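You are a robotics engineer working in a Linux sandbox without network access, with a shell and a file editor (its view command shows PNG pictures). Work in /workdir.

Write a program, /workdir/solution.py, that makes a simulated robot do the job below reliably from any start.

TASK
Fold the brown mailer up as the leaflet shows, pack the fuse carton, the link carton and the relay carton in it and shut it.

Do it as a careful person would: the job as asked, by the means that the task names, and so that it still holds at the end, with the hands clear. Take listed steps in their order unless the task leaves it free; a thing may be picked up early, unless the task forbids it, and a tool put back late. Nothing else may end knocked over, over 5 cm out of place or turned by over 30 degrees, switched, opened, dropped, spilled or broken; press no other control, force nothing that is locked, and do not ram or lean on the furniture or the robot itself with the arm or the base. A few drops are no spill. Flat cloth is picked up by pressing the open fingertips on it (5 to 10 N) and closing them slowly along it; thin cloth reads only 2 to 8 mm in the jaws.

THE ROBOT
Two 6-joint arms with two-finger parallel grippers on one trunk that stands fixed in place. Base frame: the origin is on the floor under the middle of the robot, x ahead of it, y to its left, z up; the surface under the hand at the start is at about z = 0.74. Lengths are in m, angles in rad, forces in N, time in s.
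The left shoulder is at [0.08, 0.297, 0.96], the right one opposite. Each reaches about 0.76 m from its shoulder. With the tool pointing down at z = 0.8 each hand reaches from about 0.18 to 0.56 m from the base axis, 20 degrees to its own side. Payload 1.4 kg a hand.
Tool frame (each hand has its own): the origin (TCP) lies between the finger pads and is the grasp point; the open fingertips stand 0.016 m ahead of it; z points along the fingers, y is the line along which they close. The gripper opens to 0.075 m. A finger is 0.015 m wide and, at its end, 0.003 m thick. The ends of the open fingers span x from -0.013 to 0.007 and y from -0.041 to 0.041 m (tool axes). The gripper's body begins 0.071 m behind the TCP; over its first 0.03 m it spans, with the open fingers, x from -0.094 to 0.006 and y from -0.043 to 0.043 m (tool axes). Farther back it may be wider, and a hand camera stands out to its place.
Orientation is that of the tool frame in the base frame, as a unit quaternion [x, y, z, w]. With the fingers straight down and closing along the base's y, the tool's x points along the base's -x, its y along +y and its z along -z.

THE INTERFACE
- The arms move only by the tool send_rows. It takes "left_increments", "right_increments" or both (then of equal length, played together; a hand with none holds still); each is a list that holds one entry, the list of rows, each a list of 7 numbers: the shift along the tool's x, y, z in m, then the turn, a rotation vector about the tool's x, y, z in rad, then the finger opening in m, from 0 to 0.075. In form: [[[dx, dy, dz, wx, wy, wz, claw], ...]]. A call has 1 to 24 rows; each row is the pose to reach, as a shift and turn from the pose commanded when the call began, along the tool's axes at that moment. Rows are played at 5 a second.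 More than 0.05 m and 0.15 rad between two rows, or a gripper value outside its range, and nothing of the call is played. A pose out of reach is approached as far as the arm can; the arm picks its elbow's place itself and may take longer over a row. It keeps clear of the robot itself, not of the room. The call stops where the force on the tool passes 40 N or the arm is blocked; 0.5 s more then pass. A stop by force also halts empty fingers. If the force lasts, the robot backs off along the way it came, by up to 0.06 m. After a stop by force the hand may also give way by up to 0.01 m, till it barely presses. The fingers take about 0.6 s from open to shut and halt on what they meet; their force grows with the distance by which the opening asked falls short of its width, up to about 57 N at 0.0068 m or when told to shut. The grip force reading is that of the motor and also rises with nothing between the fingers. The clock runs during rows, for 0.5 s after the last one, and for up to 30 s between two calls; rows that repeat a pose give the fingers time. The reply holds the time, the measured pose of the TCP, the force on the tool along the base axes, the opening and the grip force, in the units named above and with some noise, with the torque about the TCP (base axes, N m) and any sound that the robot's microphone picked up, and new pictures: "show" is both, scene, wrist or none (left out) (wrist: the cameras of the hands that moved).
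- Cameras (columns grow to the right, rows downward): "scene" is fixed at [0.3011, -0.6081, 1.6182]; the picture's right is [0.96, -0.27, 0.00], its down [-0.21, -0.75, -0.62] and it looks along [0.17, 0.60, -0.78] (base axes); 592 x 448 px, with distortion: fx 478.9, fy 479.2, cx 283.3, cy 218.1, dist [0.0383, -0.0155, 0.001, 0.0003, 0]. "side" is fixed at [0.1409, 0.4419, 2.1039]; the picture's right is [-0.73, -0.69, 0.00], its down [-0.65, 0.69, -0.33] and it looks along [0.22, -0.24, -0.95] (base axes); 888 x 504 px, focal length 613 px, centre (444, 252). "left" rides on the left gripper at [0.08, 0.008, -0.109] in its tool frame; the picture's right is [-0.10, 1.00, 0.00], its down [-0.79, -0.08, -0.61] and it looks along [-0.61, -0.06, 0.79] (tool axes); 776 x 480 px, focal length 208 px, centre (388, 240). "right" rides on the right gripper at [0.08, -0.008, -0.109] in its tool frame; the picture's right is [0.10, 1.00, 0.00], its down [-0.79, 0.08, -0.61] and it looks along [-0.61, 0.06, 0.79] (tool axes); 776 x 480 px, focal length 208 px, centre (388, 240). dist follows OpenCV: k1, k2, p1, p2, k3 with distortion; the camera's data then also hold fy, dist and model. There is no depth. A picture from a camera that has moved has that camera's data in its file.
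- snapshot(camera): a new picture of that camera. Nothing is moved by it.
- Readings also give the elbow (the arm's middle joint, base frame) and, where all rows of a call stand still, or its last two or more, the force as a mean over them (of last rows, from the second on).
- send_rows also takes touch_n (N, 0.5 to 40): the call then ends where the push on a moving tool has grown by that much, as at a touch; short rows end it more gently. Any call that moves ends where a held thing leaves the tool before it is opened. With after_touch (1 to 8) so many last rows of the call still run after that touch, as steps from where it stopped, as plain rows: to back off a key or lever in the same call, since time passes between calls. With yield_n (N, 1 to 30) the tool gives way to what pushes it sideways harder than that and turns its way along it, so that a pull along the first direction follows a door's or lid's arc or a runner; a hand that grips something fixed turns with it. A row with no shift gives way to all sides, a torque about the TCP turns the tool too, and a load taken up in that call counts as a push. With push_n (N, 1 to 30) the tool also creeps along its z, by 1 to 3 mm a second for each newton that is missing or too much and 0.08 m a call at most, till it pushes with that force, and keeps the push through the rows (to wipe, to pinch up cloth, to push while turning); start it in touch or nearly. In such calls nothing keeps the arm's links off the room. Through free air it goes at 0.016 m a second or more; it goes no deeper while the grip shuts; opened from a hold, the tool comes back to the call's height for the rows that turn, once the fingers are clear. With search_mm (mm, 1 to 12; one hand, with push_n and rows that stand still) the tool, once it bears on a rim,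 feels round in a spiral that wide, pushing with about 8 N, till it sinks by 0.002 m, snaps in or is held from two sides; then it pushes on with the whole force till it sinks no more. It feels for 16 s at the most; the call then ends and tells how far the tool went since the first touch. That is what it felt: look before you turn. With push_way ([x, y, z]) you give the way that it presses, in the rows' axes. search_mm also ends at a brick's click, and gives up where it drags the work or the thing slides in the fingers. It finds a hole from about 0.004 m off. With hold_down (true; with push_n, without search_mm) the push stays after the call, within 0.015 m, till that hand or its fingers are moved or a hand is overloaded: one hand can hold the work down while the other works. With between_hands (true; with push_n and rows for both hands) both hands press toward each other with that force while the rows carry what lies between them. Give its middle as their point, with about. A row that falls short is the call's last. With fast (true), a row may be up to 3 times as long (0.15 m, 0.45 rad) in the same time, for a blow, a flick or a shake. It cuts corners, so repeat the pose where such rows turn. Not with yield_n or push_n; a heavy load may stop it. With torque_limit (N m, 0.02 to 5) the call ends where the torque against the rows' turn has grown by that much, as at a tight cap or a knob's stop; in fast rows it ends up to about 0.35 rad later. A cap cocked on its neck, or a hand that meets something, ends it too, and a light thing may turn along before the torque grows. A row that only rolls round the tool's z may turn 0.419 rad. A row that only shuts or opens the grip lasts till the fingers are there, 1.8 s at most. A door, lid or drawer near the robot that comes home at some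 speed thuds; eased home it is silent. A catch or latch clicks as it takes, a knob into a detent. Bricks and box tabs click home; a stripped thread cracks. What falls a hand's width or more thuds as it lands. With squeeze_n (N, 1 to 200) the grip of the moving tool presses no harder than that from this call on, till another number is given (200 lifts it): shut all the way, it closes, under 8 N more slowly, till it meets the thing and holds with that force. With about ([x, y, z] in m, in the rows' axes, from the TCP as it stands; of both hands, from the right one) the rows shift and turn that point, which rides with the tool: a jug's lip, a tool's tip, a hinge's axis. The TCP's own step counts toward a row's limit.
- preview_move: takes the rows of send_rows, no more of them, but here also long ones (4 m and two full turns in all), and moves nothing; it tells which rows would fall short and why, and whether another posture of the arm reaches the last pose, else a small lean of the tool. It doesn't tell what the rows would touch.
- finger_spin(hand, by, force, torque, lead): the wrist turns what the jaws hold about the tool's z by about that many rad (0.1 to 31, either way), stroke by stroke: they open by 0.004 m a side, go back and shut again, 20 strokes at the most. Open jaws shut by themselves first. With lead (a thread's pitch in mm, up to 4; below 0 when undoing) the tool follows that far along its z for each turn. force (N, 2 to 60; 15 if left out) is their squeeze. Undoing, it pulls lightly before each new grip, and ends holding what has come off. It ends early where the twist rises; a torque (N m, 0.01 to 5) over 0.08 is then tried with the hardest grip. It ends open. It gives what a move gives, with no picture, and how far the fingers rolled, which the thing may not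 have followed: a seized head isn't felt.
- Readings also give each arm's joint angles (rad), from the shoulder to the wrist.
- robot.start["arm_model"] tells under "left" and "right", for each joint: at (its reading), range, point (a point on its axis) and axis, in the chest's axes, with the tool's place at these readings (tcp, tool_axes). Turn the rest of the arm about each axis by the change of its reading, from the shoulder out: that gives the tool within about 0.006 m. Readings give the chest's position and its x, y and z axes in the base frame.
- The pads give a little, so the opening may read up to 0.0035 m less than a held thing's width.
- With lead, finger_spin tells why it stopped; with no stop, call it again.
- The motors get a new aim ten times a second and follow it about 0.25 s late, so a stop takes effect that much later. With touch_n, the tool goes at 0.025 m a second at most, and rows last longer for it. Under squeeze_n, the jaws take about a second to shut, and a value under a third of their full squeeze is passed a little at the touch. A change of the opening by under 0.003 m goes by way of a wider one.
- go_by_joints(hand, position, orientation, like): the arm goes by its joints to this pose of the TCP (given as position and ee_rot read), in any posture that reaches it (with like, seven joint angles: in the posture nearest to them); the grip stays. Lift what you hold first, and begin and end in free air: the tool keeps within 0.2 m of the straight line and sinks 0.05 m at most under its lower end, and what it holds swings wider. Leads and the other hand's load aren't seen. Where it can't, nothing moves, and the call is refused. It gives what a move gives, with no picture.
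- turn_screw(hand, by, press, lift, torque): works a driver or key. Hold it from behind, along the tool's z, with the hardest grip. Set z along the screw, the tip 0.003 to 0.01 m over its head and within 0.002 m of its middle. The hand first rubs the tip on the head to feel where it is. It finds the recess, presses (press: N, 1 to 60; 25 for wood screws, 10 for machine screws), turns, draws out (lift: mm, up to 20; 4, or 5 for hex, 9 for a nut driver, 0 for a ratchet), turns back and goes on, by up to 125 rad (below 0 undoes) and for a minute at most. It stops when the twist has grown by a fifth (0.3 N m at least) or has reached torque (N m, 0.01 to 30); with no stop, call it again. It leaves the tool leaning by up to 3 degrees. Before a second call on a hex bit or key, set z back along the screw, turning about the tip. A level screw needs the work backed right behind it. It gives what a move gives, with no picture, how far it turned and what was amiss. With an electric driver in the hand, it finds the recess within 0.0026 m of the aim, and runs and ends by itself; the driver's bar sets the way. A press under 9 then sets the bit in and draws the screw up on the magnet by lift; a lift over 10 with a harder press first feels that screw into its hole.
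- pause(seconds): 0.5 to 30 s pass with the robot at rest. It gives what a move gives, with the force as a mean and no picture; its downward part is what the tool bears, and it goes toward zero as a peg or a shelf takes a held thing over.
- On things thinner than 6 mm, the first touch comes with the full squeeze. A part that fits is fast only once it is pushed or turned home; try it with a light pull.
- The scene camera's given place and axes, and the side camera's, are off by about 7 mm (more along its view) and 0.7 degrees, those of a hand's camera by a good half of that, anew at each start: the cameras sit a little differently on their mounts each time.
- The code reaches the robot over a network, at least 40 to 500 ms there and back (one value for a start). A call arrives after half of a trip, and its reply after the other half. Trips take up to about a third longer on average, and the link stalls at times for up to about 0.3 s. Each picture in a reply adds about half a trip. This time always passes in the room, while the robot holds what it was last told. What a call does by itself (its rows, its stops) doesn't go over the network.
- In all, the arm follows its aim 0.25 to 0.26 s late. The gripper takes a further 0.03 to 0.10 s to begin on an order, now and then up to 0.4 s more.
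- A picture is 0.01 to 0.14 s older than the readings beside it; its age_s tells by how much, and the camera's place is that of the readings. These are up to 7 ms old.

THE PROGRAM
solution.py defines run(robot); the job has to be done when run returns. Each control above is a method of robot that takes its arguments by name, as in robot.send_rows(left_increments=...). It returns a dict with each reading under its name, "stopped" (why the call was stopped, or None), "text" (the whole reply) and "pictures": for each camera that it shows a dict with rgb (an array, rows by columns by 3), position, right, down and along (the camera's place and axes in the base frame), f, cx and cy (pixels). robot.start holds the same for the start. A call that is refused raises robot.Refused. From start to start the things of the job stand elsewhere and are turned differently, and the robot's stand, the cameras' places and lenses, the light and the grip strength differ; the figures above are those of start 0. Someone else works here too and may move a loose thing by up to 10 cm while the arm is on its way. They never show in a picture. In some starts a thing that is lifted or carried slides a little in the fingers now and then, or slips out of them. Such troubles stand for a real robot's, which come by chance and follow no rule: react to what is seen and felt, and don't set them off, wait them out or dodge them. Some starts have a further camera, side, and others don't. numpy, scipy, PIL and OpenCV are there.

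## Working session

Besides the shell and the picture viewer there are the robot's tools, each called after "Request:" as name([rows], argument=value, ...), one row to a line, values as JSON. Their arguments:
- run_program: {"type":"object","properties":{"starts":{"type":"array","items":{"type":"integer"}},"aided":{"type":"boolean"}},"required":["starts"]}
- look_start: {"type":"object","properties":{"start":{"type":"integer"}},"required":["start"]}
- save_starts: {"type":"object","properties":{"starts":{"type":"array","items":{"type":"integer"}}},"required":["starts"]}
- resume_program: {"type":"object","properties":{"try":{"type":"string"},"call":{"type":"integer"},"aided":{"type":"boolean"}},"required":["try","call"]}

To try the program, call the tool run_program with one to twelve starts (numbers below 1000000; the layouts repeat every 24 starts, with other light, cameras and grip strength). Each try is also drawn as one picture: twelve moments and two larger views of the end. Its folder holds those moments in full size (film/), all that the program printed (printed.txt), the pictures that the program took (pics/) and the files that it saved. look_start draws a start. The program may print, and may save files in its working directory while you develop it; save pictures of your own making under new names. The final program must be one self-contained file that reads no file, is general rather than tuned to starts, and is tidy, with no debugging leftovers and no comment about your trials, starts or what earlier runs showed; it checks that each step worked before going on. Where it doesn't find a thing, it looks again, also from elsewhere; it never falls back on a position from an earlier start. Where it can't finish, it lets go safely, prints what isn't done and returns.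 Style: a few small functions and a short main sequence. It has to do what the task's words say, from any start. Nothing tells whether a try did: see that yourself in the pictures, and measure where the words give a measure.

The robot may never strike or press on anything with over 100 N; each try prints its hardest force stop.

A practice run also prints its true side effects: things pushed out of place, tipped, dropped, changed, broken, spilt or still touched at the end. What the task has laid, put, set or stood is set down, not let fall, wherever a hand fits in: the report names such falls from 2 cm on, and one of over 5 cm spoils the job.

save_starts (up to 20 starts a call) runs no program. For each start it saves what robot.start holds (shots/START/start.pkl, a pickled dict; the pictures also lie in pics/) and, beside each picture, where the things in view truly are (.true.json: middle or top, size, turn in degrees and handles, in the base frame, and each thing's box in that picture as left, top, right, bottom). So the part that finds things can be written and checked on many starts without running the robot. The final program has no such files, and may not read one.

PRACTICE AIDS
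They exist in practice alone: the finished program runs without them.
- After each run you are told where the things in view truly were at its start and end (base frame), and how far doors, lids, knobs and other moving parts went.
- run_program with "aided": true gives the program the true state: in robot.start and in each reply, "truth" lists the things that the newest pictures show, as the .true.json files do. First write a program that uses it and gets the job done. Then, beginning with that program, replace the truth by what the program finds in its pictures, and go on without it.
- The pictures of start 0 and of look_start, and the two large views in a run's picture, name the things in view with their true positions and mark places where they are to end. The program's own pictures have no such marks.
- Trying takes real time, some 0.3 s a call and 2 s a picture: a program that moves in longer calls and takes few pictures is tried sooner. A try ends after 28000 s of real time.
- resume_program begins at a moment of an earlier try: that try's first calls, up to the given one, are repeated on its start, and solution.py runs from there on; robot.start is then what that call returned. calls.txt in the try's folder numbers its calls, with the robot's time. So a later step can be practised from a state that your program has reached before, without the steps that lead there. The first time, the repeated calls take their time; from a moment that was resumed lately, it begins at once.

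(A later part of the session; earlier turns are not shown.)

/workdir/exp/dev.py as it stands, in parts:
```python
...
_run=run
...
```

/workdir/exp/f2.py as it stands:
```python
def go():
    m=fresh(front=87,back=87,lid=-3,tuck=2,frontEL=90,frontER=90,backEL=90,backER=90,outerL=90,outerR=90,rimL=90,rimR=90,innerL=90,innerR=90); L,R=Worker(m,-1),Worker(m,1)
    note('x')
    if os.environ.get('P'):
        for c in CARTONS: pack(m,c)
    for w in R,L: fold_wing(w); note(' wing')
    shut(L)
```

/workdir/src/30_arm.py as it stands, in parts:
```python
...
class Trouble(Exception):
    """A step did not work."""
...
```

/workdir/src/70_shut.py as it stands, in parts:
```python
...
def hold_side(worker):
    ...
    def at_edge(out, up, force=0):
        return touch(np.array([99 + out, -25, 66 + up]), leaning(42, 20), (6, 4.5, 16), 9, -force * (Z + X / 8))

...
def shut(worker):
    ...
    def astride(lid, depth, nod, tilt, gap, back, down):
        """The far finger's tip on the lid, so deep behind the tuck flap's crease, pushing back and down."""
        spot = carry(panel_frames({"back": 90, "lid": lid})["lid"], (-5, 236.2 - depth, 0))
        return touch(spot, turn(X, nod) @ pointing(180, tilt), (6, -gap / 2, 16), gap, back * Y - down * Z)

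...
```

```bash
cd /workdir && sed -i 's/(-5, 236.2 - depth, 0)/(-12, 236.2 - depth, 0)/; s/\[99 + out, -25, 66 + up\]/[99 + out, 0, 66 + up]/' src/70_shut.py; KS=1 MU=.5 N=70 ./f.sh exp/f2.py 22 425 0 -90 | sed 's/Rf\/\(rim\|outer\|inner\|front_ear\|back_ear\)R:[0-9N]* *//g'; NZ=1.2 python3 t/ghost.py 4
```

```text
dry run ok
2 3s x l e[0 0 0] F[0 0 0] g60.0 (425, 0, -90, 0) front=87 back=86 lid=-3 tuck=2 frontER=90 backER=90 outerR=90 rimR=90 innerR=90 frontEL=90 backEL=90 outerL=90 rimL=90 i
7 10s hold front l e[0 0 0] F[0 -1 8] g3.2  front=90
       Lf/front:57N
12 21s twisted r e[-3 0 0] F[0 0 0] g3.2 (427, 1, -90, 0) back=91 lid=-2 wingR=89
       Rf/wingR:77N Lf/front:64N
14 26s left r e[0 0 0] F[-1 1 0] g30.0 (427, 2, -90, 0) back=86 lid=-3 wingR=50
       Lf/front:62N Rf/wingR:61N
18 36s over r e[2 -1 0] F[3 0 1] g15.3 (426, 5, -89, 0) lid=-2 wingR=163
       RF/tuck:2N Rf/wingR:5N Rf/lid:4N RF/lid:4N Lf/front:63N Rf/tuck:0 RF/wingR:4
22 45s wing r e[0 0 0] F[0 0 0] g-4.0 (425, 5, -90, 0) lid=-3 wingR=95
       Rf/wingR:2N RF/tuck:1N Lf/front:62N Rf/tuck:2 Rf/lid:0N RF/lid:4 RF/wingR:8
23 48s left l e[0 0 0] F[1 0 0] g26.0  front=87
       Lf/front:1N
29 58s hold front r e[0 1 0] F[0 -1 8] g3.2 (426, 5, -90, 0) front=90
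       Rf/front:58N
34 69s twisted l e[3 0 0] F[0 0 0] g3.1 (428, 3, -90, 0) back=91 lid=-2 wingL=89
       Lf/wingL:82N Rf/front:64N
36 73s left l e[0 0 0] F[1 1 0] g30.0 (428, 2, -90, 0) back=87 lid=-3 wingL=50
       Rf/front:60N Lf/wingL:65N
40 84s over l e[-1 0 -1] F[-1 0 0] g15.3 (431, 0, -90, 0) front=88 back=88 wingL=163
       Lf/wingL:4N LF/tuck:2N LF/lid:3N Lf/lid:4N Lf/tuck:0N Rf/front:68N LF/wingL:1
44 93s wing l e[0 0 0] F[0 0 0] g-4.0  back=87 wingL=95
       Lf/wingL:3N LF/tuck:0N Rf/front:62N Lf/tuck:0N Lf/lid:0N LF/lid:2N LF/wingL:6
45 95s left r e[0 0 0] F[-1 0 0] g26.0  front=87
       Rf/front:3N
50 106s holds r e[1 0 0] F[3 0 24] g10.0 (432, 2, -90, 0) rimR=91 innerR=89
       
55 114s upright l e[-1 0 0] F[0 -1 5] g3.0 (431, 2, -90, 0) back=91 lid=-2 tuck=4
       Lf/tuck:78N 
56 117s tuck bent l e[0 0 3] F[-3 -3 3] g3.0 (433, 3, -91, 0) back=83 lid=-21 tuck=105 rimR=90
       Lf/tuck:66N Lf/wingL:0 
58 121s left l e[0 0 0] F[1 0 0] g40.0 (433, 4, -91, 0) back=89 lid=-3 tuck=62
       Lf/tuck:66N Lf/wingL:2
62 131s lead (47, 12, -5) l e[0 2 1] F[0 1 1] g1.0 (431, 4, -90, 0) back=91 lid=45
       Lf/lid:4N Lf/tuck:1N Rf/wingR:5 LF/tuck:8
63 132s lead (48, 14, -5) l e[0 2 1] F[0 1 0] g52.0  
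       Lf/lid:1N Lf/tuck:2N Rf/wingR:5
64 134s lead (50, 26, 19) l e[1 -4 -1] F[1 -1 1] g50.1  back=90 lid=53 tuck=88
       Lf/tuck:2N Lf/lid:1N Rf/wingR:5
65 135s lead (53, 36, 28) l e[1 -7 -4] F[0 -4 3] g42.3  back=84 lid=66 tuck=101
       Lf/tuck:4N Lf/lid:3N Rf/wingR:5
66 137s lead (71, 37, 44) l e[1 -3 -2] F[-1 -4 4] g42.1 (432, 5, -90, 0) front=86 lid=82 tuck=105
       Lf/tuck:5N Lf/front:7N Lf/lid:2N Rf/wingR:3 
67 138s lead (82, 36, 20) l e[1 0 0] F[0 -1 2] g38.0  front=84 lid=88 tuck=87
       Lf/tuck:5N Lf/lid:4N Lf/front:2N Rf/wingR:3 Rf/lid:5 
68 140s lead (87, 34, 0) l e[1 -1 0] F[0 -1 1] g38.0  back=88 lid=89 tuck=89
       Lf/lid:2N Lf/tuck:0 Rf/wingR:2 Rf/lid:4 Lf/front:6 
69 141s lead (90, 34, -3) l e[-1 -5 -2] F[0 0 7] g38.0 (431, 5, -90, 0) front=87 back=91 lid=91
       Lf/lid:8N Lf/front:1 Rf/wingR:3 Lf/tuck:3 Rf/lid:4 
69 141s pressed l e[-1 -5 -2] F[0 0 7] g38.0  
73 148s squared l e[-2 -4 1] F[-2 8 4] g-4.5 (426, 6, -88, 0) 
       Lf/back:9N Lf/lid:8N Lf/front:2 Rf/wingR:6 Rf/lid:6 Lf/tuck:6 
78 159s shut l e[0 0 0] F[0 0 0] g60.0  innerR=90
       Lf/back:7N Lf/lid:1 Rf/wingR:6 Rf/lid:6 
END 78 159s real 25s (426, 6, -88, 0) {'fuse carton': (530, 385, 740, 0, 0), 'link carton': (530, -385, 740, 0, 0), 'relay carton': (470, 462, 740, 0, 0)} front=86 back=9
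!! 78 dry run ok
56 jobs
MISS shut:98 1 -0.3 1 l J3 [432.  -9. -97.]
beam park:78>pick:55 2 19.0 9 r [ 479.   99. -147.]
beam park:78>pick:56 4 16.2 9 r [ 479.   99. -147.]
beam park:78>pick:58 4 16.2 9 r [ 479.   99. -147.]
beam park:78>pick:59 2 22.4 9 r [ 479.   99. -147.]
drags line_up 56 -6.0 
limit fold_wing:32 8 0.0 1 l [433.  -7. -97.] J4
limit line_up:172>drag:151 2 2.8 0 r [369. -49. -54.] J4
limit park:78>pick:52 2 0.6 0 r [ 455. -161.  -51.] J6
limit park:78>pick:55 2 0.6 0 r [ 455. -161.  -51.] J6
limit park:78>pick:56 2 0.6 0 r [ 455. -161.  -51.] J6
limit park:78>pick:58 2 0.6 0 r [ 455. -161.  -51.] J6
limit park:78>pick:59 2 0.6 0 r [ 455. -161.  -51.] J6
limit raise_back:285 1 3.5 4 l [403.  50.   5.] J4
limit raise_back:286 1 3.5 4 l [403.  50.   5.] J4
limit raise_front:263>look_down:36 3 0.7 6 l [ 401.  -79. -177.] J4
limit raise_front:265>rest:84 2 1.6 6 l [ 400.  -80. -178.] J4
limit roll_side:441>let_go:242 1 0.0 1 l [430.  -2. -97.] J4
limit roll_side:442>rest:84 1 0.8 1 l [430.  -2. -97.] J4
table roll_side:429>raise_side:378 56 13.5 8 l [428.  -7. -96.]
```

```bash
cd /workdir && sed -i 's/(-12, 236.2 - depth, 0)/(0, 236.2 - depth, 0)/' src/70_shut.py; cat > exp/e4.py <<'EOF'

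def go():
    global note,through
    n0,t0,st=note,through,dict(first=True)
    def note(tag='',*c):
        n0(tag,*c)
        if tag=='shut': st['first']=False
        if D.no==48 and st['first'] and tag.startswith(' lead (71'): st['first']=False; raise Trouble('forced')
    def through(shape,*S):
        if D.no==49 and st['first'] and shape.__qualname__.startswith('shut'): S=[(*s[:2],min(s[2],15),s[3],75 if s[4]>1 else 1,*s[5:]) for s in S]
        return t0(shape,*S)
    _run(D)
EOF
NZ=1.2 python3 t/ghost.py 6 | grep -v "^limit\|^beam"; ./b.sh exp/dev.py exp/e4.py; df -h /workdir | tail -1; du -sh runs
```

```text
84 jobs
drags line_up 84 -6.0 
table roll_side:429>raise_side:378 84 13.5 8 l [428.  -7. -96.]
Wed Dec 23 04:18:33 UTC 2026
/dev/vda        252G   20G   62G  25% /
16G	runs
```

Request:
run_program(starts=[48,49,50,51,52,53,54,55,56,57,58,59], aided=true)

```text
start 48: the program crashed; ended at 1204 s after 569 calls; force stops 1, the hardest at 46 N; side effects: none; picture: runs/072_start48/film.png
truly, at the start (base frame, m): brown mailer middle [0.402, 0.108, 0.741], turned -116.0 degrees; fuse carton middle [0.311, 0.349, 0.754], turned 74.0 degrees; brown mailer inside top [0.406, 0.106, 0.743], turned -116.0 degrees; link carton middle [0.508, -0.333, 0.752], turned 77.0 degrees; relay carton middle [0.404, 0.368, 0.755], turned -100.0 degrees; brown mailer left front ear middle [0.377, 0.26, 0.741], turned to -0.0 degrees (shut 90.0, open 0.0); brown mailer right inner wall middle [0.314, -0.076, 0.741], turned to 0.0 degrees (shut 90.0, open 0.0); brown mailer right wall top middle [0.329, -0.045, 0.741], turned to 0.0 degrees (shut 90.0, open 0.0); brown mailer right front ear middle [0.267, 0.033, 0.741], turned to -0.0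 degrees (shut 90.0, open 0.0); brown mailer right outer wall middle [0.344, -0.014, 0.741], turned to -0.0 degrees (shut 90.0, open 0.0); brown mailer front wall middle [0.321, 0.147, 0.741], turned to 0.0 degrees (shut 90.0, open 0.0); brown mailer left outer wall middle [0.461, 0.229, 0.741], turned to -0.0 degrees (shut 90.0, open 0.0); brown mailer left wall top middle [0.476, 0.261, 0.741], turned to 0.0 degrees (shut 90.0, open 0.0); brown mailer left inner wall middle [0.491, 0.292, 0.741], turned to 0.0 degrees (shut 90.0, open 0.0); brown mailer right back ear middle [0.428, -0.045, 0.741], turned to 0.0 degrees (shut 90.0, open 0.0); brown mailer left back ear middle [0.537, 0.183, 0.741], turned to 0.0 degrees (shut 90.0, open 0.0)
truly, at the end (base frame, m): brown mailer middle [0.429, 0.01, 0.741], turned -90.0 degrees; fuse carton middle [0.528, 0.385, 0.754], turned 0.0 degrees; brown mailer inside top [0.433, 0.01, 0.743], turned -90.0 degrees; link carton middle [0.523, -0.384, 0.752], turned 0.0 degrees; relay carton middle [0.469, 0.46, 0.755], turned 179.0 degrees; brown mailer left wall top middle [0.429, 0.154, 0.794], turned to 18.2 degrees (shut 90.0, open 0.0); brown mailer left inner wall middle [0.429, 0.128, 0.812], turned to 81.6 degrees (shut 90.0, open 0.0); brown mailer left lid wing middle [0.486, 0.126, 0.863], turned to -1.0 degrees (shut 90.0, open 0.0); brown mailer left outer wall middle [0.429, 0.134, 0.766], turned to 51.1 degrees (shut 90.0, open 0.0); brown mailer left front ear middle [0.397, 0.11, 0.771], turned to 89.3 degrees (shut 90.0, open 0.0); brown mailer right lid wing middle [0.487, -0.105, 0.863], turned to 0.1 degrees (shut 90.0, open 0.0); brown mailer right wall top middle [0.43, -0.09, 0.805], turned to 81.8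 degrees (shut 90.0, open 0.0); brown mailer right front ear middle [0.398, -0.09, 0.771], turned to 89.5 degrees (shut 90.0, open 0.0); brown mailer left back ear middle [0.461, 0.112, 0.771], turned to 87.3 degrees (shut 90.0, open 0.0); brown mailer right outer wall middle [0.43, -0.093, 0.773], turned to 89.6 degrees (shut 90.0, open 0.0); brown mailer right inner wall middle [0.43, -0.086, 0.774], turned to 97.5 degrees (shut 90.0, open 0.0)
truly, parts that move: brown mailer left front ear turns from 90 (shut) to 0 (open) degrees: -0 at the start, -5.2 to 153.7 on the way, 89.3 at the end; brown mailer right inner wall turns from 90 (shut) to 0 (open) degrees: 0 at the start, -0.1 to 108.8 on the way, 97.5 at the end; brown mailer right wall top turns from 90 (shut) to 0 (open) degrees: 0 at the start, -0.1 to 93.7 on the way, 81.8 at the end; brown mailer right front ear turns from 90 (shut) to 0 (open) degrees: -0 at the start, -5.2 to 152.2 on the way, 89.5 at the end; brown mailer right outer wall turns from 90 (shut) to 0 (open) degrees: -0 at the start, -0.2 to 90.4 on the way, 89.6 at the end; brown mailer front wall turns from 90 (shut) to 0 (open) degrees: 0 at the start, 0 to 138.3 on the way, 91.2 at the end; brown mailer left outer wall turns from 90 (shut) to 0 (open) degrees: -0 at the start, -0 to 90.5 on the way, 51.1 at the end; brown mailer left wall top turns from 90 (shut) to 0 (open) degrees: 0 at the start, -0.2 to 98.4 on the way, 18.2 at the end
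roll_side: the tabs have not gone home
roll_side: the tabs have not gone home
roll_side: stopped in row 11 (left hand): the force on the tool passed its limit at 46 N (the readings are from after the stop); the commanded pose is now the measured one
roll_side: the tabs have not gone home
Stopped, as roll_side keeps going wrong. Not done: folding the mailer up, packing the cartons, shutting the mailer.
Traceback (most recent call last):
  File "solution.py", line 1408, in run
    pickle.dump(REC,open('rec.pkl','wb')); pickle.dump(dict(D.S,start=D.start),open('states.pkl','wb'))
                                           ~~~~~~~~~~~^^^^^^^^^^^^^^^^^^^^^^^^^^^^^^^^^^^^^^^^^^^^^^^^^
_pickle.PicklingError: Can't pickle <class '<run_path>.Step'>: import of module '<run_path>' failed

start 49: the program crashed; ended at 1210 s after 647 calls; force stops 0; side effects: none; picture: runs/072_start49/film.png
truly, at the start (base frame, m): brown mailer middle [0.408, 0.05, 0.741], turned -85.0 degrees; fuse carton middle [0.682, 0.345, 0.754], turned 134.0 degrees; brown mailer inside top [0.412, 0.051, 0.743], turned -85.0 degrees; link carton middle [0.565, -0.184, 0.752], turned 76.0 degrees; relay carton middle [0.396, 0.428, 0.755], turned -178.0 degrees; brown mailer right front ear middle [0.33, -0.083, 0.741], turned to -0.0 degrees (shut 90.0, open 0.0); brown mailer right outer wall middle [0.419, -0.084, 0.741], turned to -0.0 degrees (shut 90.0, open 0.0); brown mailer right wall top middle [0.422, -0.119, 0.741], turned to 0.0 degrees (shut 90.0, open 0.0); brown mailer front wall middle [0.318, 0.042, 0.741], turned to 0.0 degrees (shut 90.0, open 0.0); brown mailer right inner wall middle [0.425, -0.153, 0.741], turned to 0.0 degrees (shut 90.0, open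 0.0); brown mailer left front ear middle [0.308, 0.168, 0.741], turned to -0.0 degrees (shut 90.0, open 0.0); brown mailer left inner wall middle [0.39, 0.254, 0.741], turned to 0.0 degrees (shut 90.0, open 0.0); brown mailer left wall top middle [0.393, 0.219, 0.741], turned to 0.0 degrees (shut 90.0, open 0.0); brown mailer left outer wall middle [0.396, 0.185, 0.741], turned to -0.0 degrees (shut 90.0, open 0.0); brown mailer right back ear middle [0.507, -0.068, 0.741], turned to 0.0 degrees (shut 90.0, open 0.0); brown mailer back wall middle [0.498, 0.058, 0.741], turned to -0.0 degrees (shut 90.0, open 0.0)
truly, at the end (base frame, m): brown mailer middle [0.422, 0.158, 0.741], turned -39.0 degrees; fuse carton middle [0.383, 0.195, 0.757], turned -131.0 degrees; brown mailer inside top [0.425, 0.162, 0.743], turned -39.0 degrees; link carton middle [0.456, 0.132, 0.755], turned -130.0 degrees; relay carton middle [0.42, 0.166, 0.758], turned -131.0 degrees; brown mailer left lid wing middle [0.366, 0.236, 0.855], turned to 88.2 degrees (shut 90.0, open 0.0); brown mailer left wall top middle [0.345, 0.221, 0.805], turned to 79.9 degrees (shut 90.0, open 0.0); brown mailer left back ear middle [0.366, 0.248, 0.773], turned to 89.5 degrees (shut 90.0, open 0.0); brown mailer left outer wall middle [0.342, 0.224, 0.773], turned to 89.6 degrees (shut 90.0, open 0.0); brown mailer tuck flap middle [0.427, 0.164, 0.926], turned to 54.0 degrees (shut 90.0, open 0.0); brown mailer left inner wall middle [0.347, 0.219, 0.775], turned to 99.3 degrees (shut 90.0, open 0.0); brown mailer lid middle [0.452, 0.195, 0.86], turned to 15.9 degrees (shut 90.0, open 0.0); brown mailer left front ear middle [0.324, 0.196, 0.772], turned to 89.5 degrees (shut 90.0, open 0.0);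 brown mailer back wall middle [0.46, 0.205, 0.773], turned to 87.9 degrees (shut 90.0, open 0.0); brown mailer front wall middle [0.385, 0.113, 0.773], turned to 90.1 degrees (shut 90.0, open 0.0); brown mailer right lid wing middle [0.507, 0.121, 0.855], turned to 96.5 degrees (shut 90.0, open 0.0)
truly, parts that move: brown mailer right front ear turns from 90 (shut) to 0 (open) degrees: -0 at the start, -5.2 to 154.5 on the way, 89.5 at the end; brown mailer right outer wall turns from 90 (shut) to 0 (open) degrees: -0 at the start, -0.1 to 90.4 on the way, 89.6 at the end; brown mailer right wall top turns from 90 (shut) to 0 (open) degrees: 0 at the start, 0 to 99.1 on the way, 93.8 at the end; brown mailer front wall turns from 90 (shut) to 0 (open) degrees: 0 at the start, 0 to 138.2 on the way, 90.1 at the end; brown mailer right inner wall turns from 90 (shut) to 0 (open) degrees: 0 at the start, -0.1 to 108.7 on the way, 85.6 at the end; brown mailer left front ear turns from 90 (shut) to 0 (open) degrees: -0 at the start, -5.2 to 151.2 on the way, 89.5 at the end; brown mailer left inner wall turns from 90 (shut) to 0 (open) degrees: 0 at the start, 0 to 108.8 on the way, 99.3 at the end; brown mailer left wall top turns from 90 (shut) to 0 (open) degrees: 0 at the start, -0.1 to 90.1 on the way, 79.9 at the end
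park: the relay carton is not in the fingers
shut: the tuck flap has caught on something
shut: the right hand cannot reach [331. 192. 864.]
shut: the tuck flap has caught on something
shut: the right hand cannot reach [561.  54. 864.]
Stopped, as shut keeps going wrong. Not done: shutting the mailer.
Traceback (most recent call last):
  File "solution.py", line 1408, in run
    pickle.dump(REC,open('rec.pkl','wb')); pickle.dump(dict(D.S,start=D.start),open('states.pkl','wb'))
                                           ~~~~~~~~~~~^^^^^^^^^^^^^^^^^^^^^^^^^^^^^^^^^^^^^^^^^^^^^^^^^
_pickle.PicklingError: Can't pickle <class '<run_path>.Step'>: import of module '<run_path>' failed

start 50: the program crashed; ended at 1094 s after 594 calls; force stops 0; side effects: none; picture: runs/072_start50/film.png
truly, at the start (base frame, m): brown mailer middle [0.465, -0.159, 0.741], turned 36.0 degrees; fuse carton middle [0.461, 0.355, 0.754], turned 167.0 degrees; brown mailer inside top [0.463, -0.156, 0.743], turned 36.0 degrees; link carton middle [0.507, -0.381, 0.752], turned 100.0 degrees; relay carton middle [0.352, 0.233, 0.755], turned 105.0 degrees; brown mailer left back ear middle [0.311, -0.161, 0.741], turned to 0.0 degrees (shut 90.0, open 0.0); brown mailer left wall top middle [0.328, -0.259, 0.741], turned to -0.0 degrees (shut 90.0, open 0.0); brown mailer left outer wall middle [0.356, -0.239, 0.741], turned to -0.0 degrees (shut 90.0, open 0.0); brown mailer left lid wing middle [0.266, -0.081, 0.741], turned to 0.0 degrees (shut 90.0, open 0.0); brown mailer left inner wall middle [0.3, -0.279, 0.741], turned to 0.0 degrees (shut 90.0, open 0.0); brown mailer tuck flap middle [0.309, 0.055, 0.741], turned to -0.0 degrees (shut 90.0, open 0.0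); brown mailer back wall middle [0.412, -0.086, 0.741], turned to -0.0 degrees (shut 90.0, open 0.0); brown mailer lid middle [0.36, -0.014, 0.741], turned to -0.0 degrees (shut 90.0, open 0.0); brown mailer left front ear middle [0.415, -0.305, 0.741], turned to -0.0 degrees (shut 90.0, open 0.0); brown mailer right lid wing middle [0.452, 0.054, 0.741], turned to 0.0 degrees (shut 90.0, open 0.0); brown mailer front wall middle [0.518, -0.232, 0.741], turned to 0.0 degrees (shut 90.0, open 0.0)
truly, at the end (base frame, m): brown mailer middle [0.427, 0.008, 0.741], turned -89.0 degrees; fuse carton middle [0.43, 0.061, 0.757], turned -180.0 degrees; brown mailer inside top [0.431, 0.008, 0.743], turned -89.0 degrees; link carton middle [0.43, -0.037, 0.755], turned -179.0 degrees; relay carton middle [0.431, 0.013, 0.758], turned -180.0 degrees; brown mailer left wall top middle [0.426, 0.108, 0.805], turned to 80.0 degrees (shut 90.0, open 0.0); brown mailer left front ear middle [0.393, 0.108, 0.772], turned to 89.5 degrees (shut 90.0, open 0.0); brown mailer right wall top middle [0.427, -0.092, 0.804], turned to 90.7 degrees (shut 90.0, open 0.0); brown mailer left lid wing middle [0.422, 0.097, 0.794], turned to 97.6 degrees (shut 90.0, open 0.0); brown mailer left outer wall middle [0.426, 0.112, 0.773], turned to 89.6 degrees (shut 90.0, open 0.0); brown mailer right front ear middle [0.395, -0.092, 0.772], turned to 89.5 degrees (shut 90.0, open 0.0); brown mailer left inner wall middle [0.426, 0.105, 0.775], turned to 99.2 degrees (shut 90.0, open 0.0); brown mailer right lid wing middle [0.424, -0.081, 0.793], turned to 97.5 degrees (shut 90.0, open 0.0); brown mailer right outer wall middle [0.427, -0.095, 0.773], turned to 89.6 degrees (shut 90.0, open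 0.0); brown mailer right inner wall middle [0.427, -0.088, 0.773], turned to 88.7 degrees (shut 90.0, open 0.0); brown mailer left back ear middle [0.458, 0.109, 0.771], turned to 89.5 degrees (shut 90.0, open 0.0)
truly, parts that move: brown mailer left back ear turns from 90 (shut) to 0 (open) degrees: 0 at the start, -3.4 to 143 on the way, 89.5 at the end; brown mailer left wall top turns from 90 (shut) to 0 (open) degrees: -0 at the start, -0.1 to 89.5 on the way, 80 at the end; brown mailer left outer wall turns from 90 (shut) to 0 (open) degrees: -0 at the start, -0.1 to 90.5 on the way, 89.6 at the end; brown mailer left lid wing turns from 90 (shut) to 0 (open) degrees: 0 at the start, 0 to 166.1 on the way, 97.6 at the end; brown mailer left inner wall turns from 90 (shut) to 0 (open) degrees: 0 at the start, 0 to 107.5 on the way, 99.2 at the end; brown mailer tuck flap turns from 90 (shut) to 0 (open) degrees: -0 at the start, -31.4 to 114 on the way, 99.7 at the end; brown mailer back wall turns from 90 (shut) to 0 (open) degrees: -0 at the start, -0.2 to 136.8 on the way, 90.8 at the end; brown mailer lid turns from 90 (shut) to 0 (open) degrees: -0 at the start, -24.8 to 78.4 on the way, 77.6 at the end
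shut: row 1 steps farther than a row can; nothing moved
shut: the right hand cannot reach [424. 180. 864.]
shut: the right hand cannot reach [424. 180. 864.]
shut: the right hand cannot reach [424. 180. 864.]
Stopped, as shut keeps going wrong. Not done: shutting the mailer.
Traceback (most recent call last):
  File "solution.py", line 1408, in run
    pickle.dump(REC,open('rec.pkl','wb')); pickle.dump(dict(D.S,start=D.start),open('states.pkl','wb'))
                                           ~~~~~~~~~~~^^^^^^^^^^^^^^^^^^^^^^^^^^^^^^^^^^^^^^^^^^^^^^^^^
_pickle.PicklingError: Can't pickle <class '<run_path>.Step'>: import of module '<run_path>' failed

start 51: the program crashed; ended at 1431 s after 605 calls; force stops 0; side effects: none; picture: runs/072_start51/film.png
truly, at the start (base frame, m): brown mailer middle [0.526, -0.142, 0.741], turned 86.0 degrees; fuse carton middle [0.387, 0.174, 0.754], turned 133.0 degrees; brown mailer inside top [0.522, -0.141, 0.743], turned 86.0 degrees; link carton middle [0.449, -0.539, 0.752], turned -143.0 degrees; relay carton middle [0.591, 0.246, 0.755], turned 27.0 degrees; brown mailer left lid wing middle [0.339, -0.246, 0.741], turned to 0.0 degrees (shut 90.0, open 0.0); brown mailer lid middle [0.347, -0.13, 0.741], turned to -0.0 degrees (shut 90.0, open 0.0); brown mailer left back ear middle [0.429, -0.262, 0.741], turned to 0.0 degrees (shut 90.0, open 0.0); brown mailer tuck flap middle [0.261, -0.125, 0.741], turned to -0.0 degrees (shut 90.0, open 0.0); brown mailer back wall middle [0.435, -0.136, 0.741], turned to -0.0 degrees (shut 90.0, open 0.0); brown mailer right lid wing middle [0.353, -0.015, 0.741], turned to 0.0 degrees (shut 90.0, open 0.0); brown mailer left outer wall middle [0.517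, -0.276, 0.741], turned to -0.0 degrees (shut 90.0, open 0.0); brown mailer left wall top middle [0.515, -0.311, 0.741], turned to 0.0 degrees (shut 90.0, open 0.0); brown mailer right back ear middle [0.444, -0.01, 0.741], turned to 0.0 degrees (shut 90.0, open 0.0); brown mailer left inner wall middle [0.513, -0.345, 0.741], turned to 0.0 degrees (shut 90.0, open 0.0); brown mailer right outer wall middle [0.534, -0.007, 0.741], turned to -0.0 degrees (shut 90.0, open 0.0)
truly, at the end (base frame, m): brown mailer middle [0.422, 0.007, 0.741], turned -90.0 degrees; fuse carton middle [0.42, 0.06, 0.757], turned -180.0 degrees; brown mailer inside top [0.426, 0.007, 0.743], turned -90.0 degrees; link carton middle [0.425, -0.041, 0.755], turned 180.0 degrees; relay carton middle [0.424, 0.011, 0.758], turned 0.0 degrees; brown mailer right wall top middle [0.422, -0.093, 0.804], turned to 93.8 degrees (shut 90.0, open 0.0); brown mailer left wall top middle [0.421, 0.107, 0.805], turned to 80.5 degrees (shut 90.0, open 0.0); brown mailer right front ear middle [0.389, -0.094, 0.772], turned to 89.5 degrees (shut 90.0, open 0.0); brown mailer left front ear middle [0.388, 0.107, 0.772], turned to 89.5 degrees (shut 90.0, open 0.0); brown mailer right outer wall middle [0.422, -0.097, 0.773], turned to 89.6 degrees (shut 90.0, open 0.0); brown mailer left outer wall middle [0.421, 0.11, 0.773], turned to 89.6 degrees (shut 90.0, open 0.0); brown mailer right inner wall middle [0.422, -0.09, 0.773], turned to 85.5 degrees (shut 90.0, open 0.0); brown mailer left inner wall middle [0.421, 0.103, 0.775], turned to 98.8 degrees (shut 90.0, open 0.0); brown mailer right lid wing middle [0.423, -0.082, 0.779], turned to 97.4 degrees (shut 90.0, open 0.0); brown mailer left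 lid wing middle [0.422, 0.095, 0.779], turned to 98.4 degrees (shut 90.0, open 0.0); brown mailer right back ear middle [0.454, -0.093, 0.771], turned to 89.5 degrees (shut 90.0, open 0.0)
truly, parts that move: brown mailer left lid wing turns from 90 (shut) to 0 (open) degrees: 0 at the start, 0 to 166.6 on the way, 98.4 at the end; brown mailer lid turns from 90 (shut) to 0 (open) degrees: -0 at the start, -23.6 to 91.7 on the way, 91 at the end; brown mailer left back ear turns from 90 (shut) to 0 (open) degrees: 0 at the start, -2.5 to 144.6 on the way, 89.5 at the end; brown mailer tuck flap turns from 90 (shut) to 0 (open) degrees: -0 at the start, -30.5 to 115.5 on the way, 88.6 at the end; brown mailer back wall turns from 90 (shut) to 0 (open) degrees: -0 at the start, -0 to 136.2 on the way, 91.2 at the end; brown mailer right lid wing turns from 90 (shut) to 0 (open) degrees: 0 at the start, 0 to 165.2 on the way, 97.4 at the end; brown mailer left outer wall turns from 90 (shut) to 0 (open) degrees: -0 at the start, -1.2 to 90.5 on the way, 89.6 at the end; brown mailer left wall top turns from 90 (shut) to 0 (open) degrees: 0 at the start, -0.2 to 85.2 on the way, 80.5 at the end
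The mailer is folded, packed and shut.
Traceback (most recent call last):
  File "solution.py", line 1408, in run
    pickle.dump(REC,open('rec.pkl','wb')); pickle.dump(dict(D.S,start=D.start),open('states.pkl','wb'))
                                           ~~~~~~~~~~~^^^^^^^^^^^^^^^^^^^^^^^^^^^^^^^^^^^^^^^^^^^^^^^^^
_pickle.PicklingError: Can't pickle <class '<run_path>.Step'>: import of module '<run_path>' failed

start 52: the program crashed; ended at 1222 s after 605 calls; force stops 0; side effects: none; picture: runs/072_start52/film.png
truly, at the start (base frame, m): brown mailer middle [0.526, -0.054, 0.741], turned 145.0 degrees; fuse carton middle [0.503, 0.199, 0.754], turned -69.0 degrees; brown mailer inside top [0.524, -0.058, 0.743], turned 145.0 degrees; link carton middle [0.604, -0.403, 0.752], turned 178.0 degrees; relay carton middle [0.351, 0.305, 0.755], turned -78.0 degrees; brown mailer right lid wing middle [0.328, -0.134, 0.741], turned to 0.0 degrees (shut 90.0, open 0.0); brown mailer right back ear middle [0.372, -0.054, 0.741], turned to 0.0 degrees (shut 90.0, open 0.0); brown mailer lid middle [0.423, -0.201, 0.741], turned to -0.0 degrees (shut 90.0, open 0.0); brown mailer tuck flap middle [0.373, -0.27, 0.741], turned to -0.0 degrees (shut 90.0, open 0.0); brown mailer right inner wall middle [0.36, 0.064, 0.741], turned to 0.0 degrees (shut 90.0, open 0.0); brown mailer right wall top middle [0.388, 0.044, 0.741], turned to 0.0 degrees (shut 90.0, open 0.0); brown mailer right outer wall middle [0.416, 0.024, 0.741], turned to -0.0 degrees (shut 90.0, open 0.0); brown mailer back wall middle [0.474, -0.128, 0.741], turned to -0.0 degrees (shut 90.0, open 0.0); brown mailer right front ear middle [0.475, 0.091, 0.741], turned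 to -0.0 degrees (shut 90.0, open 0.0); brown mailer left lid wing middle [0.516, -0.268, 0.741], turned to 0.0 degrees (shut 90.0, open 0.0); brown mailer left back ear middle [0.578, -0.2, 0.741], turned to 0.0 degrees (shut 90.0, open 0.0)
truly, at the end (base frame, m): brown mailer middle [0.429, 0.002, 0.741], turned -90.0 degrees; fuse carton middle [0.433, 0.054, 0.757], turned -1.0 degrees; brown mailer inside top [0.433, 0.002, 0.743], turned -90.0 degrees; link carton middle [0.433, -0.046, 0.755], turned -179.0 degrees; relay carton middle [0.431, 0.006, 0.758], turned -1.0 degrees; brown mailer left wall top middle [0.43, 0.102, 0.805], turned to 83.8 degrees (shut 90.0, open 0.0); brown mailer right wall top middle [0.428, -0.098, 0.805], turned to 80.7 degrees (shut 90.0, open 0.0); brown mailer left front ear middle [0.397, 0.103, 0.772], turned to 89.5 degrees (shut 90.0, open 0.0); brown mailer right front ear middle [0.396, -0.098, 0.772], turned to 89.5 degrees (shut 90.0, open 0.0); brown mailer left outer wall middle [0.43, 0.106, 0.773], turned to 89.6 degrees (shut 90.0, open 0.0); brown mailer left lid wing middle [0.427, 0.09, 0.788], turned to 99.2 degrees (shut 90.0, open 0.0); brown mailer right outer wall middle [0.428, -0.101, 0.773], turned to 89.6 degrees (shut 90.0, open 0.0); brown mailer right lid wing middle [0.426, -0.09, 0.788], turned to 90.0 degrees (shut 90.0, open 0.0); brown mailer left inner wall middle [0.43, 0.099, 0.774], turned to 95.5 degrees (shut 90.0, open 0.0); brown mailer right inner wall middle [0.428, -0.094, 0.775], turned to 98.6 degrees (shut 90.0, open 0.0); brown mailer left back ear middle [0.462, 0.102, 0.771], turned to 89.5 degrees (shut 90.0, open 0.0)
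truly, parts that move: brown mailer right lid wing turns from 90 (shut) to 0 (open) degrees: 0 at the start, 0 to 164.9 on the way, 90 at the end; brown mailer right back ear turns from 90 (shut) to 0 (open) degrees: 0 at the start, -2.8 to 144.2 on the way, 89.5 at the end; brown mailer lid turns from 90 (shut) to 0 (open) degrees: -0 at the start, -21.5 to 82.4 on the way, 82.3 at the end; brown mailer tuck flap turns from 90 (shut) to 0 (open) degrees: -0 at the start, -31.5 to 112.4 on the way, 96.6 at the end; brown mailer right inner wall turns from 90 (shut) to 0 (open) degrees: 0 at the start, -0.1 to 109.5 on the way, 98.6 at the end; brown mailer right wall top turns from 90 (shut) to 0 (open) degrees: 0 at the start, -0.1 to 92 on the way, 80.7 at the end; brown mailer right outer wall turns from 90 (shut) to 0 (open) degrees: -0 at the start, -0.1 to 90.6 on the way, 89.6 at the end; brown mailer back wall turns from 90 (shut) to 0 (open) degrees: -0 at the start, -0.1 to 136.4 on the way, 91 at the end
pack: stopped in row 10 (left hand): the held thing left the tool; the commanded pose is now the measured one
shut: row 1 steps farther than a row can; nothing moved
shut: the right hand cannot reach [428. 176. 864.]
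shut: the right hand cannot reach [427. 176. 864.]
shut: the right hand cannot reach [427. 176. 864.]
Stopped, as shut keeps going wrong. Not done: shutting the mailer.
Traceback (most recent call last):
  File "solution.py", line 1408, in run
    pickle.dump(REC,open('rec.pkl','wb')); pickle.dump(dict(D.S,start=D.start),open('states.pkl','wb'))
                                           ~~~~~~~~~~~^^^^^^^^^^^^^^^^^^^^^^^^^^^^^^^^^^^^^^^^^^^^^^^^^
_pickle.PicklingError: Can't pickle <class '<run_path>.Step'>: import of module '<run_path>' failed

start 53: the program crashed; ended at 1322 s after 605 calls; force stops 0; side effects: none; picture: runs/072_start53/film.png
truly, at the start (base frame, m): brown mailer middle [0.525, 0.057, 0.741], turned 75.0 degrees; fuse carton middle [0.427, 0.364, 0.754], turned 167.0 degrees; brown mailer inside top [0.522, 0.058, 0.743], turned 75.0 degrees; link carton middle [0.402, -0.235, 0.752], turned -168.0 degrees; relay carton middle [0.574, 0.366, 0.755], turned -50.0 degrees; brown mailer left lid wing middle [0.322, -0.009, 0.741], turned to 0.0 degrees (shut 90.0, open 0.0); brown mailer left back ear middle [0.407, -0.043, 0.741], turned to 0.0 degrees (shut 90.0, open 0.0); brown mailer right lid wing middle [0.381, 0.214, 0.741], turned to 0.0 degrees (shut 90.0, open 0.0); brown mailer lid middle [0.352, 0.102, 0.741], turned to -0.0 degrees (shut 90.0, open 0.0); brown mailer tuck flap middle [0.269, 0.124, 0.741], turned to -0.0 degrees (shut 90.0, open 0.0); brown mailer left wall top middle [0.482, -0.108, 0.741], turned to 0.0 degrees (shut 90.0, open 0.0); brown mailer back wall middle [0.438, 0.08, 0.741], turned to -0.0 degrees (shut 90.0, open 0.0); brown mailer left inner wall middle [0.473, -0.141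, 0.741], turned to 0.0 degrees (shut 90.0, open 0.0); brown mailer left outer wall middle [0.491, -0.074, 0.741], turned to -0.0 degrees (shut 90.0, open 0.0); brown mailer right back ear middle [0.471, 0.201, 0.741], turned to 0.0 degrees (shut 90.0, open 0.0); brown mailer right outer wall middle [0.56, 0.187, 0.741], turned to -0.0 degrees (shut 90.0, open 0.0)
truly, at the end (base frame, m): brown mailer middle [0.425, 0.007, 0.741], turned -86.0 degrees; fuse carton middle [0.424, 0.055, 0.757], turned -176.0 degrees; brown mailer inside top [0.429, 0.008, 0.743], turned -86.0 degrees; link carton middle [0.425, -0.039, 0.755], turned -176.0 degrees; relay carton middle [0.426, 0.01, 0.758], turned -177.0 degrees; brown mailer left wall top middle [0.418, 0.107, 0.805], turned to 81.8 degrees (shut 90.0, open 0.0); brown mailer left front ear middle [0.385, 0.105, 0.772], turned to 89.5 degrees (shut 90.0, open 0.0); brown mailer left outer wall middle [0.418, 0.111, 0.773], turned to 89.6 degrees (shut 90.0, open 0.0); brown mailer right wall top middle [0.431, -0.093, 0.805], turned to 84.6 degrees (shut 90.0, open 0.0); brown mailer left inner wall middle [0.419, 0.104, 0.774], turned to 97.5 degrees (shut 90.0, open 0.0); brown mailer right front ear middle [0.398, -0.095, 0.772], turned to 89.7 degrees (shut 90.0, open 0.0); brown mailer left lid wing middle [0.42, 0.095, 0.779], turned to 99.7 degrees (shut 90.0, open 0.0); brown mailer left back ear middle [0.45, 0.109, 0.771], turned to 89.5 degrees (shut 90.0, open 0.0); brown mailer right outer wall middle [0.431, -0.096, 0.773], turned to 89.6 degrees (shut 90.0, open 0.0); brown mailer right inner wall middle [0.431, -0.089, 0.774], turned to 94.7 degrees (shut 90.0, open 0.0); brown mailer right back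 ear middle [0.463, -0.091, 0.771], turned to 89.5 degrees (shut 90.0, open 0.0)
truly, parts that move: brown mailer left lid wing turns from 90 (shut) to 0 (open) degrees: 0 at the start, 0 to 166.5 on the way, 99.7 at the end; brown mailer left back ear turns from 90 (shut) to 0 (open) degrees: 0 at the start, -2.9 to 145.4 on the way, 89.5 at the end; brown mailer right lid wing turns from 90 (shut) to 0 (open) degrees: 0 at the start, 0 to 164.8 on the way, 94.6 at the end; brown mailer lid turns from 90 (shut) to 0 (open) degrees: -0 at the start, -23.1 to 91.1 on the way, 91 at the end; brown mailer tuck flap turns from 90 (shut) to 0 (open) degrees: -0 at the start, -30.9 to 113.4 on the way, 88.5 at the end; brown mailer left wall top turns from 90 (shut) to 0 (open) degrees: 0 at the start, -0.2 to 91.3 on the way, 81.8 at the end; brown mailer back wall turns from 90 (shut) to 0 (open) degrees: -0 at the start, -0.1 to 136.5 on the way, 91.2 at the end; brown mailer left inner wall turns from 90 (shut) to 0 (open) degrees: 0 at the start, 0 to 103.4 on the way, 97.5 at the end
park: the fuse carton is not in the fingers
The mailer is folded, packed and shut.
Traceback (most recent call last):
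  File "solution.py", line 1408, in run
    pickle.dump(REC,open('rec.pkl','wb')); pickle.dump(dict(D.S,start=D.start),open('states.pkl','wb'))
                                           ~~~~~~~~~~~^^^^^^^^^^^^^^^^^^^^^^^^^^^^^^^^^^^^^^^^^^^^^^^^^
_pickle.PicklingError: Can't pickle <class '<run_path>.Step'>: import of module '<run_path>' failed

start 54: the program crashed; ended at 627 s after 327 calls; force stops 0; side effects: none; picture: runs/072_start54/film.png
truly, at the start (base frame, m): brown mailer middle [0.479, 0.099, 0.741], turned -147.0 degrees; fuse carton middle [0.374, 0.313, 0.754], turned -170.0 degrees; brown mailer inside top [0.481, 0.095, 0.743], turned -147.0 degrees; link carton middle [0.296, -0.139, 0.752], turned 170.0 degrees; relay carton middle [0.62, 0.388, 0.755], turned -73.0 degrees; brown mailer right inner wall middle [0.309, -0.014, 0.741], turned to 0.0 degrees (shut 90.0, open 0.0); brown mailer right wall top middle [0.337, 0.005, 0.741], turned to 0.0 degrees (shut 90.0, open 0.0); brown mailer right outer wall middle [0.366, 0.024, 0.741], turned to -0.0 degrees (shut 90.0, open 0.0); brown mailer right back ear middle [0.423, -0.045, 0.741], turned to 0.0 degrees (shut 90.0, open 0.0); brown mailer right front ear middle [0.324, 0.104, 0.741], turned to -0.0 degrees (shut 90.0, open 0.0); brown mailer front wall middle [0.429, 0.174, 0.741], turned to 0.0 degrees (shut 90.0, open 0.0); brown mailer right lid wing middle [0.482, -0.115, 0.741], turned to 0.0 degrees (shut 90.0, open 0.0); brown mailer left front ear middle [0.535, 0.243, 0.741], turned to -0.0 degrees (shut 90.0, open 0.0); brown mailer back wall middle [0.529, 0.023, 0.741], turned to -0.0 degrees (shut 90.0, open 0.0); brown mailer lid middle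 [0.578, -0.051, 0.741], turned to -0.0 degrees (shut 90.0, open 0.0); brown mailer left outer wall middle [0.591, 0.173, 0.741], turned to -0.0 degrees (shut 90.0, open 0.0)
truly, at the end (base frame, m): brown mailer middle [0.415, -0.01, 0.741], turned -90.0 degrees; fuse carton middle [0.519, 0.385, 0.754], turned -179.0 degrees; brown mailer inside top [0.419, -0.01, 0.743], turned -90.0 degrees; link carton middle [0.522, -0.385, 0.752], turned 178.0 degrees; relay carton middle [0.458, 0.46, 0.755], turned 0.0 degrees; brown mailer right inner wall middle [0.415, -0.214, 0.742], turned to -0.1 degrees (shut 90.0, open 0.0); brown mailer left inner wall middle [0.414, 0.195, 0.743], turned to -0.1 degrees (shut 90.0, open 0.0); brown mailer right front ear middle [0.351, -0.136, 0.771], turned to -0.8 degrees (shut 90.0, open 0.0); brown mailer right wall top middle [0.415, -0.179, 0.742], turned to -0.1 degrees (shut 90.0, open 0.0); brown mailer left wall top middle [0.414, 0.16, 0.742], turned to 0.3 degrees (shut 90.0, open 0.0); brown mailer right outer wall middle [0.415, -0.145, 0.742], turned to 0.3 degrees (shut 90.0, open 0.0); brown mailer left front ear middle [0.377, 0.09, 0.775], turned to 91.5 degrees (shut 90.0, open 0.0); brown mailer left outer wall middle [0.414, 0.125, 0.742], turned to 0.5 degrees (shut 90.0, open 0.0); brown mailer right lid wing middle [0.518, -0.125, 0.854], turned to 0.1 degrees (shut 90.0, open 0.0); brown mailer right back ear middle [0.46, -0.111, 0.779], turned to 86.7 degrees (shut 90.0, open 0.0); brown mailer left lid wing middle [0.518, 0.106, 0.854], turned to 0.1 degrees (shut 90.0, open 0.0)
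truly, parts that move: brown mailer right inner wall turns from 90 (shut) to 0 (open) degrees: 0 at the start, -0.1 to 0 on the way, -0.1 at the end; brown mailer right wall top turns from 90 (shut) to 0 (open) degrees: 0 at the start, -0.1 to 0 on the way, -0.1 at the end; brown mailer right outer wall turns from 90 (shut) to 0 (open) degrees: -0 at the start, -0 to 0.4 on the way, 0.3 at the end; brown mailer right back ear turns from 90 (shut) to 0 (open) degrees: 0 at the start, -2.3 to 145.1 on the way, 86.7 at the end; brown mailer right front ear turns from 90 (shut) to 0 (open) degrees: -0 at the start, -4.9 to 0.2 on the way, -0.8 at the end; brown mailer front wall turns from 90 (shut) to 0 (open) degrees: 0 at the start, 0 to 138.1 on the way, 82.4 at the end; brown mailer right lid wing turns from 90 (shut) to 0 (open) degrees: 0 at the start, -0.1 to 0.2 on the way, 0.1 at the end; brown mailer left front ear turns from 90 (shut) to 0 (open) degrees: -0 at the start, -4.9 to 152.9 on the way, 91.5 at the end
fold_ear: the right hand cannot reach [ 346. -363.  849.]
fold_ear: the mailer's outline is not found in the pictures
fold_ear: the left hand cannot reach [470. -42. 853.]
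fold_ear: the left hand cannot reach [461. -42. 850.]
Stopped, as fold_ear keeps going wrong. Not done: folding the mailer up, packing the cartons, shutting the mailer.
Traceback (most recent call last):
  File "solution.py", line 1408, in run
    pickle.dump(REC,open('rec.pkl','wb')); pickle.dump(dict(D.S,start=D.start),open('states.pkl','wb'))
                                           ~~~~~~~~~~~^^^^^^^^^^^^^^^^^^^^^^^^^^^^^^^^^^^^^^^^^^^^^^^^^
_pickle.PicklingError: Can't pickle <class '<run_path>.Step'>: import of module '<run_path>' failed

start 55: the program crashed; ended at 1309 s after 613 calls; force stops 0; side effects: none; picture: runs/072_start55/film.png
truly, at the start (base frame, m): brown mailer middle [0.374, -0.05, 0.741], turned -87.0 degrees; fuse carton middle [0.298, 0.295, 0.754], turned -63.0 degrees; brown mailer inside top [0.378, -0.05, 0.743], turned -87.0 degrees; link carton middle [0.342, -0.398, 0.752], turned 152.0 degrees; relay carton middle [0.579, 0.19, 0.755], turned 87.0 degrees; brown mailer left outer wall middle [0.368, 0.085, 0.741], turned to -0.0 degrees (shut 90.0, open 0.0); brown mailer left wall top middle [0.366, 0.119, 0.741], turned to 0.0 degrees (shut 90.0, open 0.0); brown mailer left front ear middle [0.279, 0.071, 0.741], turned to -0.0 degrees (shut 90.0, open 0.0); brown mailer right front ear middle [0.292, -0.181, 0.741], turned to -0.0 degrees (shut 90.0, open 0.0); brown mailer left inner wall middle [0.364, 0.154, 0.741], turned to 0.0 degrees (shut 90.0, open 0.0); brown mailer front wall middle [0.284, -0.055, 0.741], turned to 0.0 degrees (shut 90.0, open 0.0); brown mailer right outer wall middle [0.381, -0.185, 0.741], turned to -0.0 degrees (shut 90.0, open 0.0); brown mailer right wall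 top middle [0.383, -0.22, 0.741], turned to 0.0 degrees (shut 90.0, open 0.0); brown mailer left back ear middle [0.457, 0.08, 0.741], turned to 0.0 degrees (shut 90.0, open 0.0); brown mailer right inner wall middle [0.385, -0.254, 0.741], turned to 0.0 degrees (shut 90.0, open 0.0); brown mailer right back ear middle [0.47, -0.172, 0.741], turned to 0.0 degrees (shut 90.0, open 0.0)
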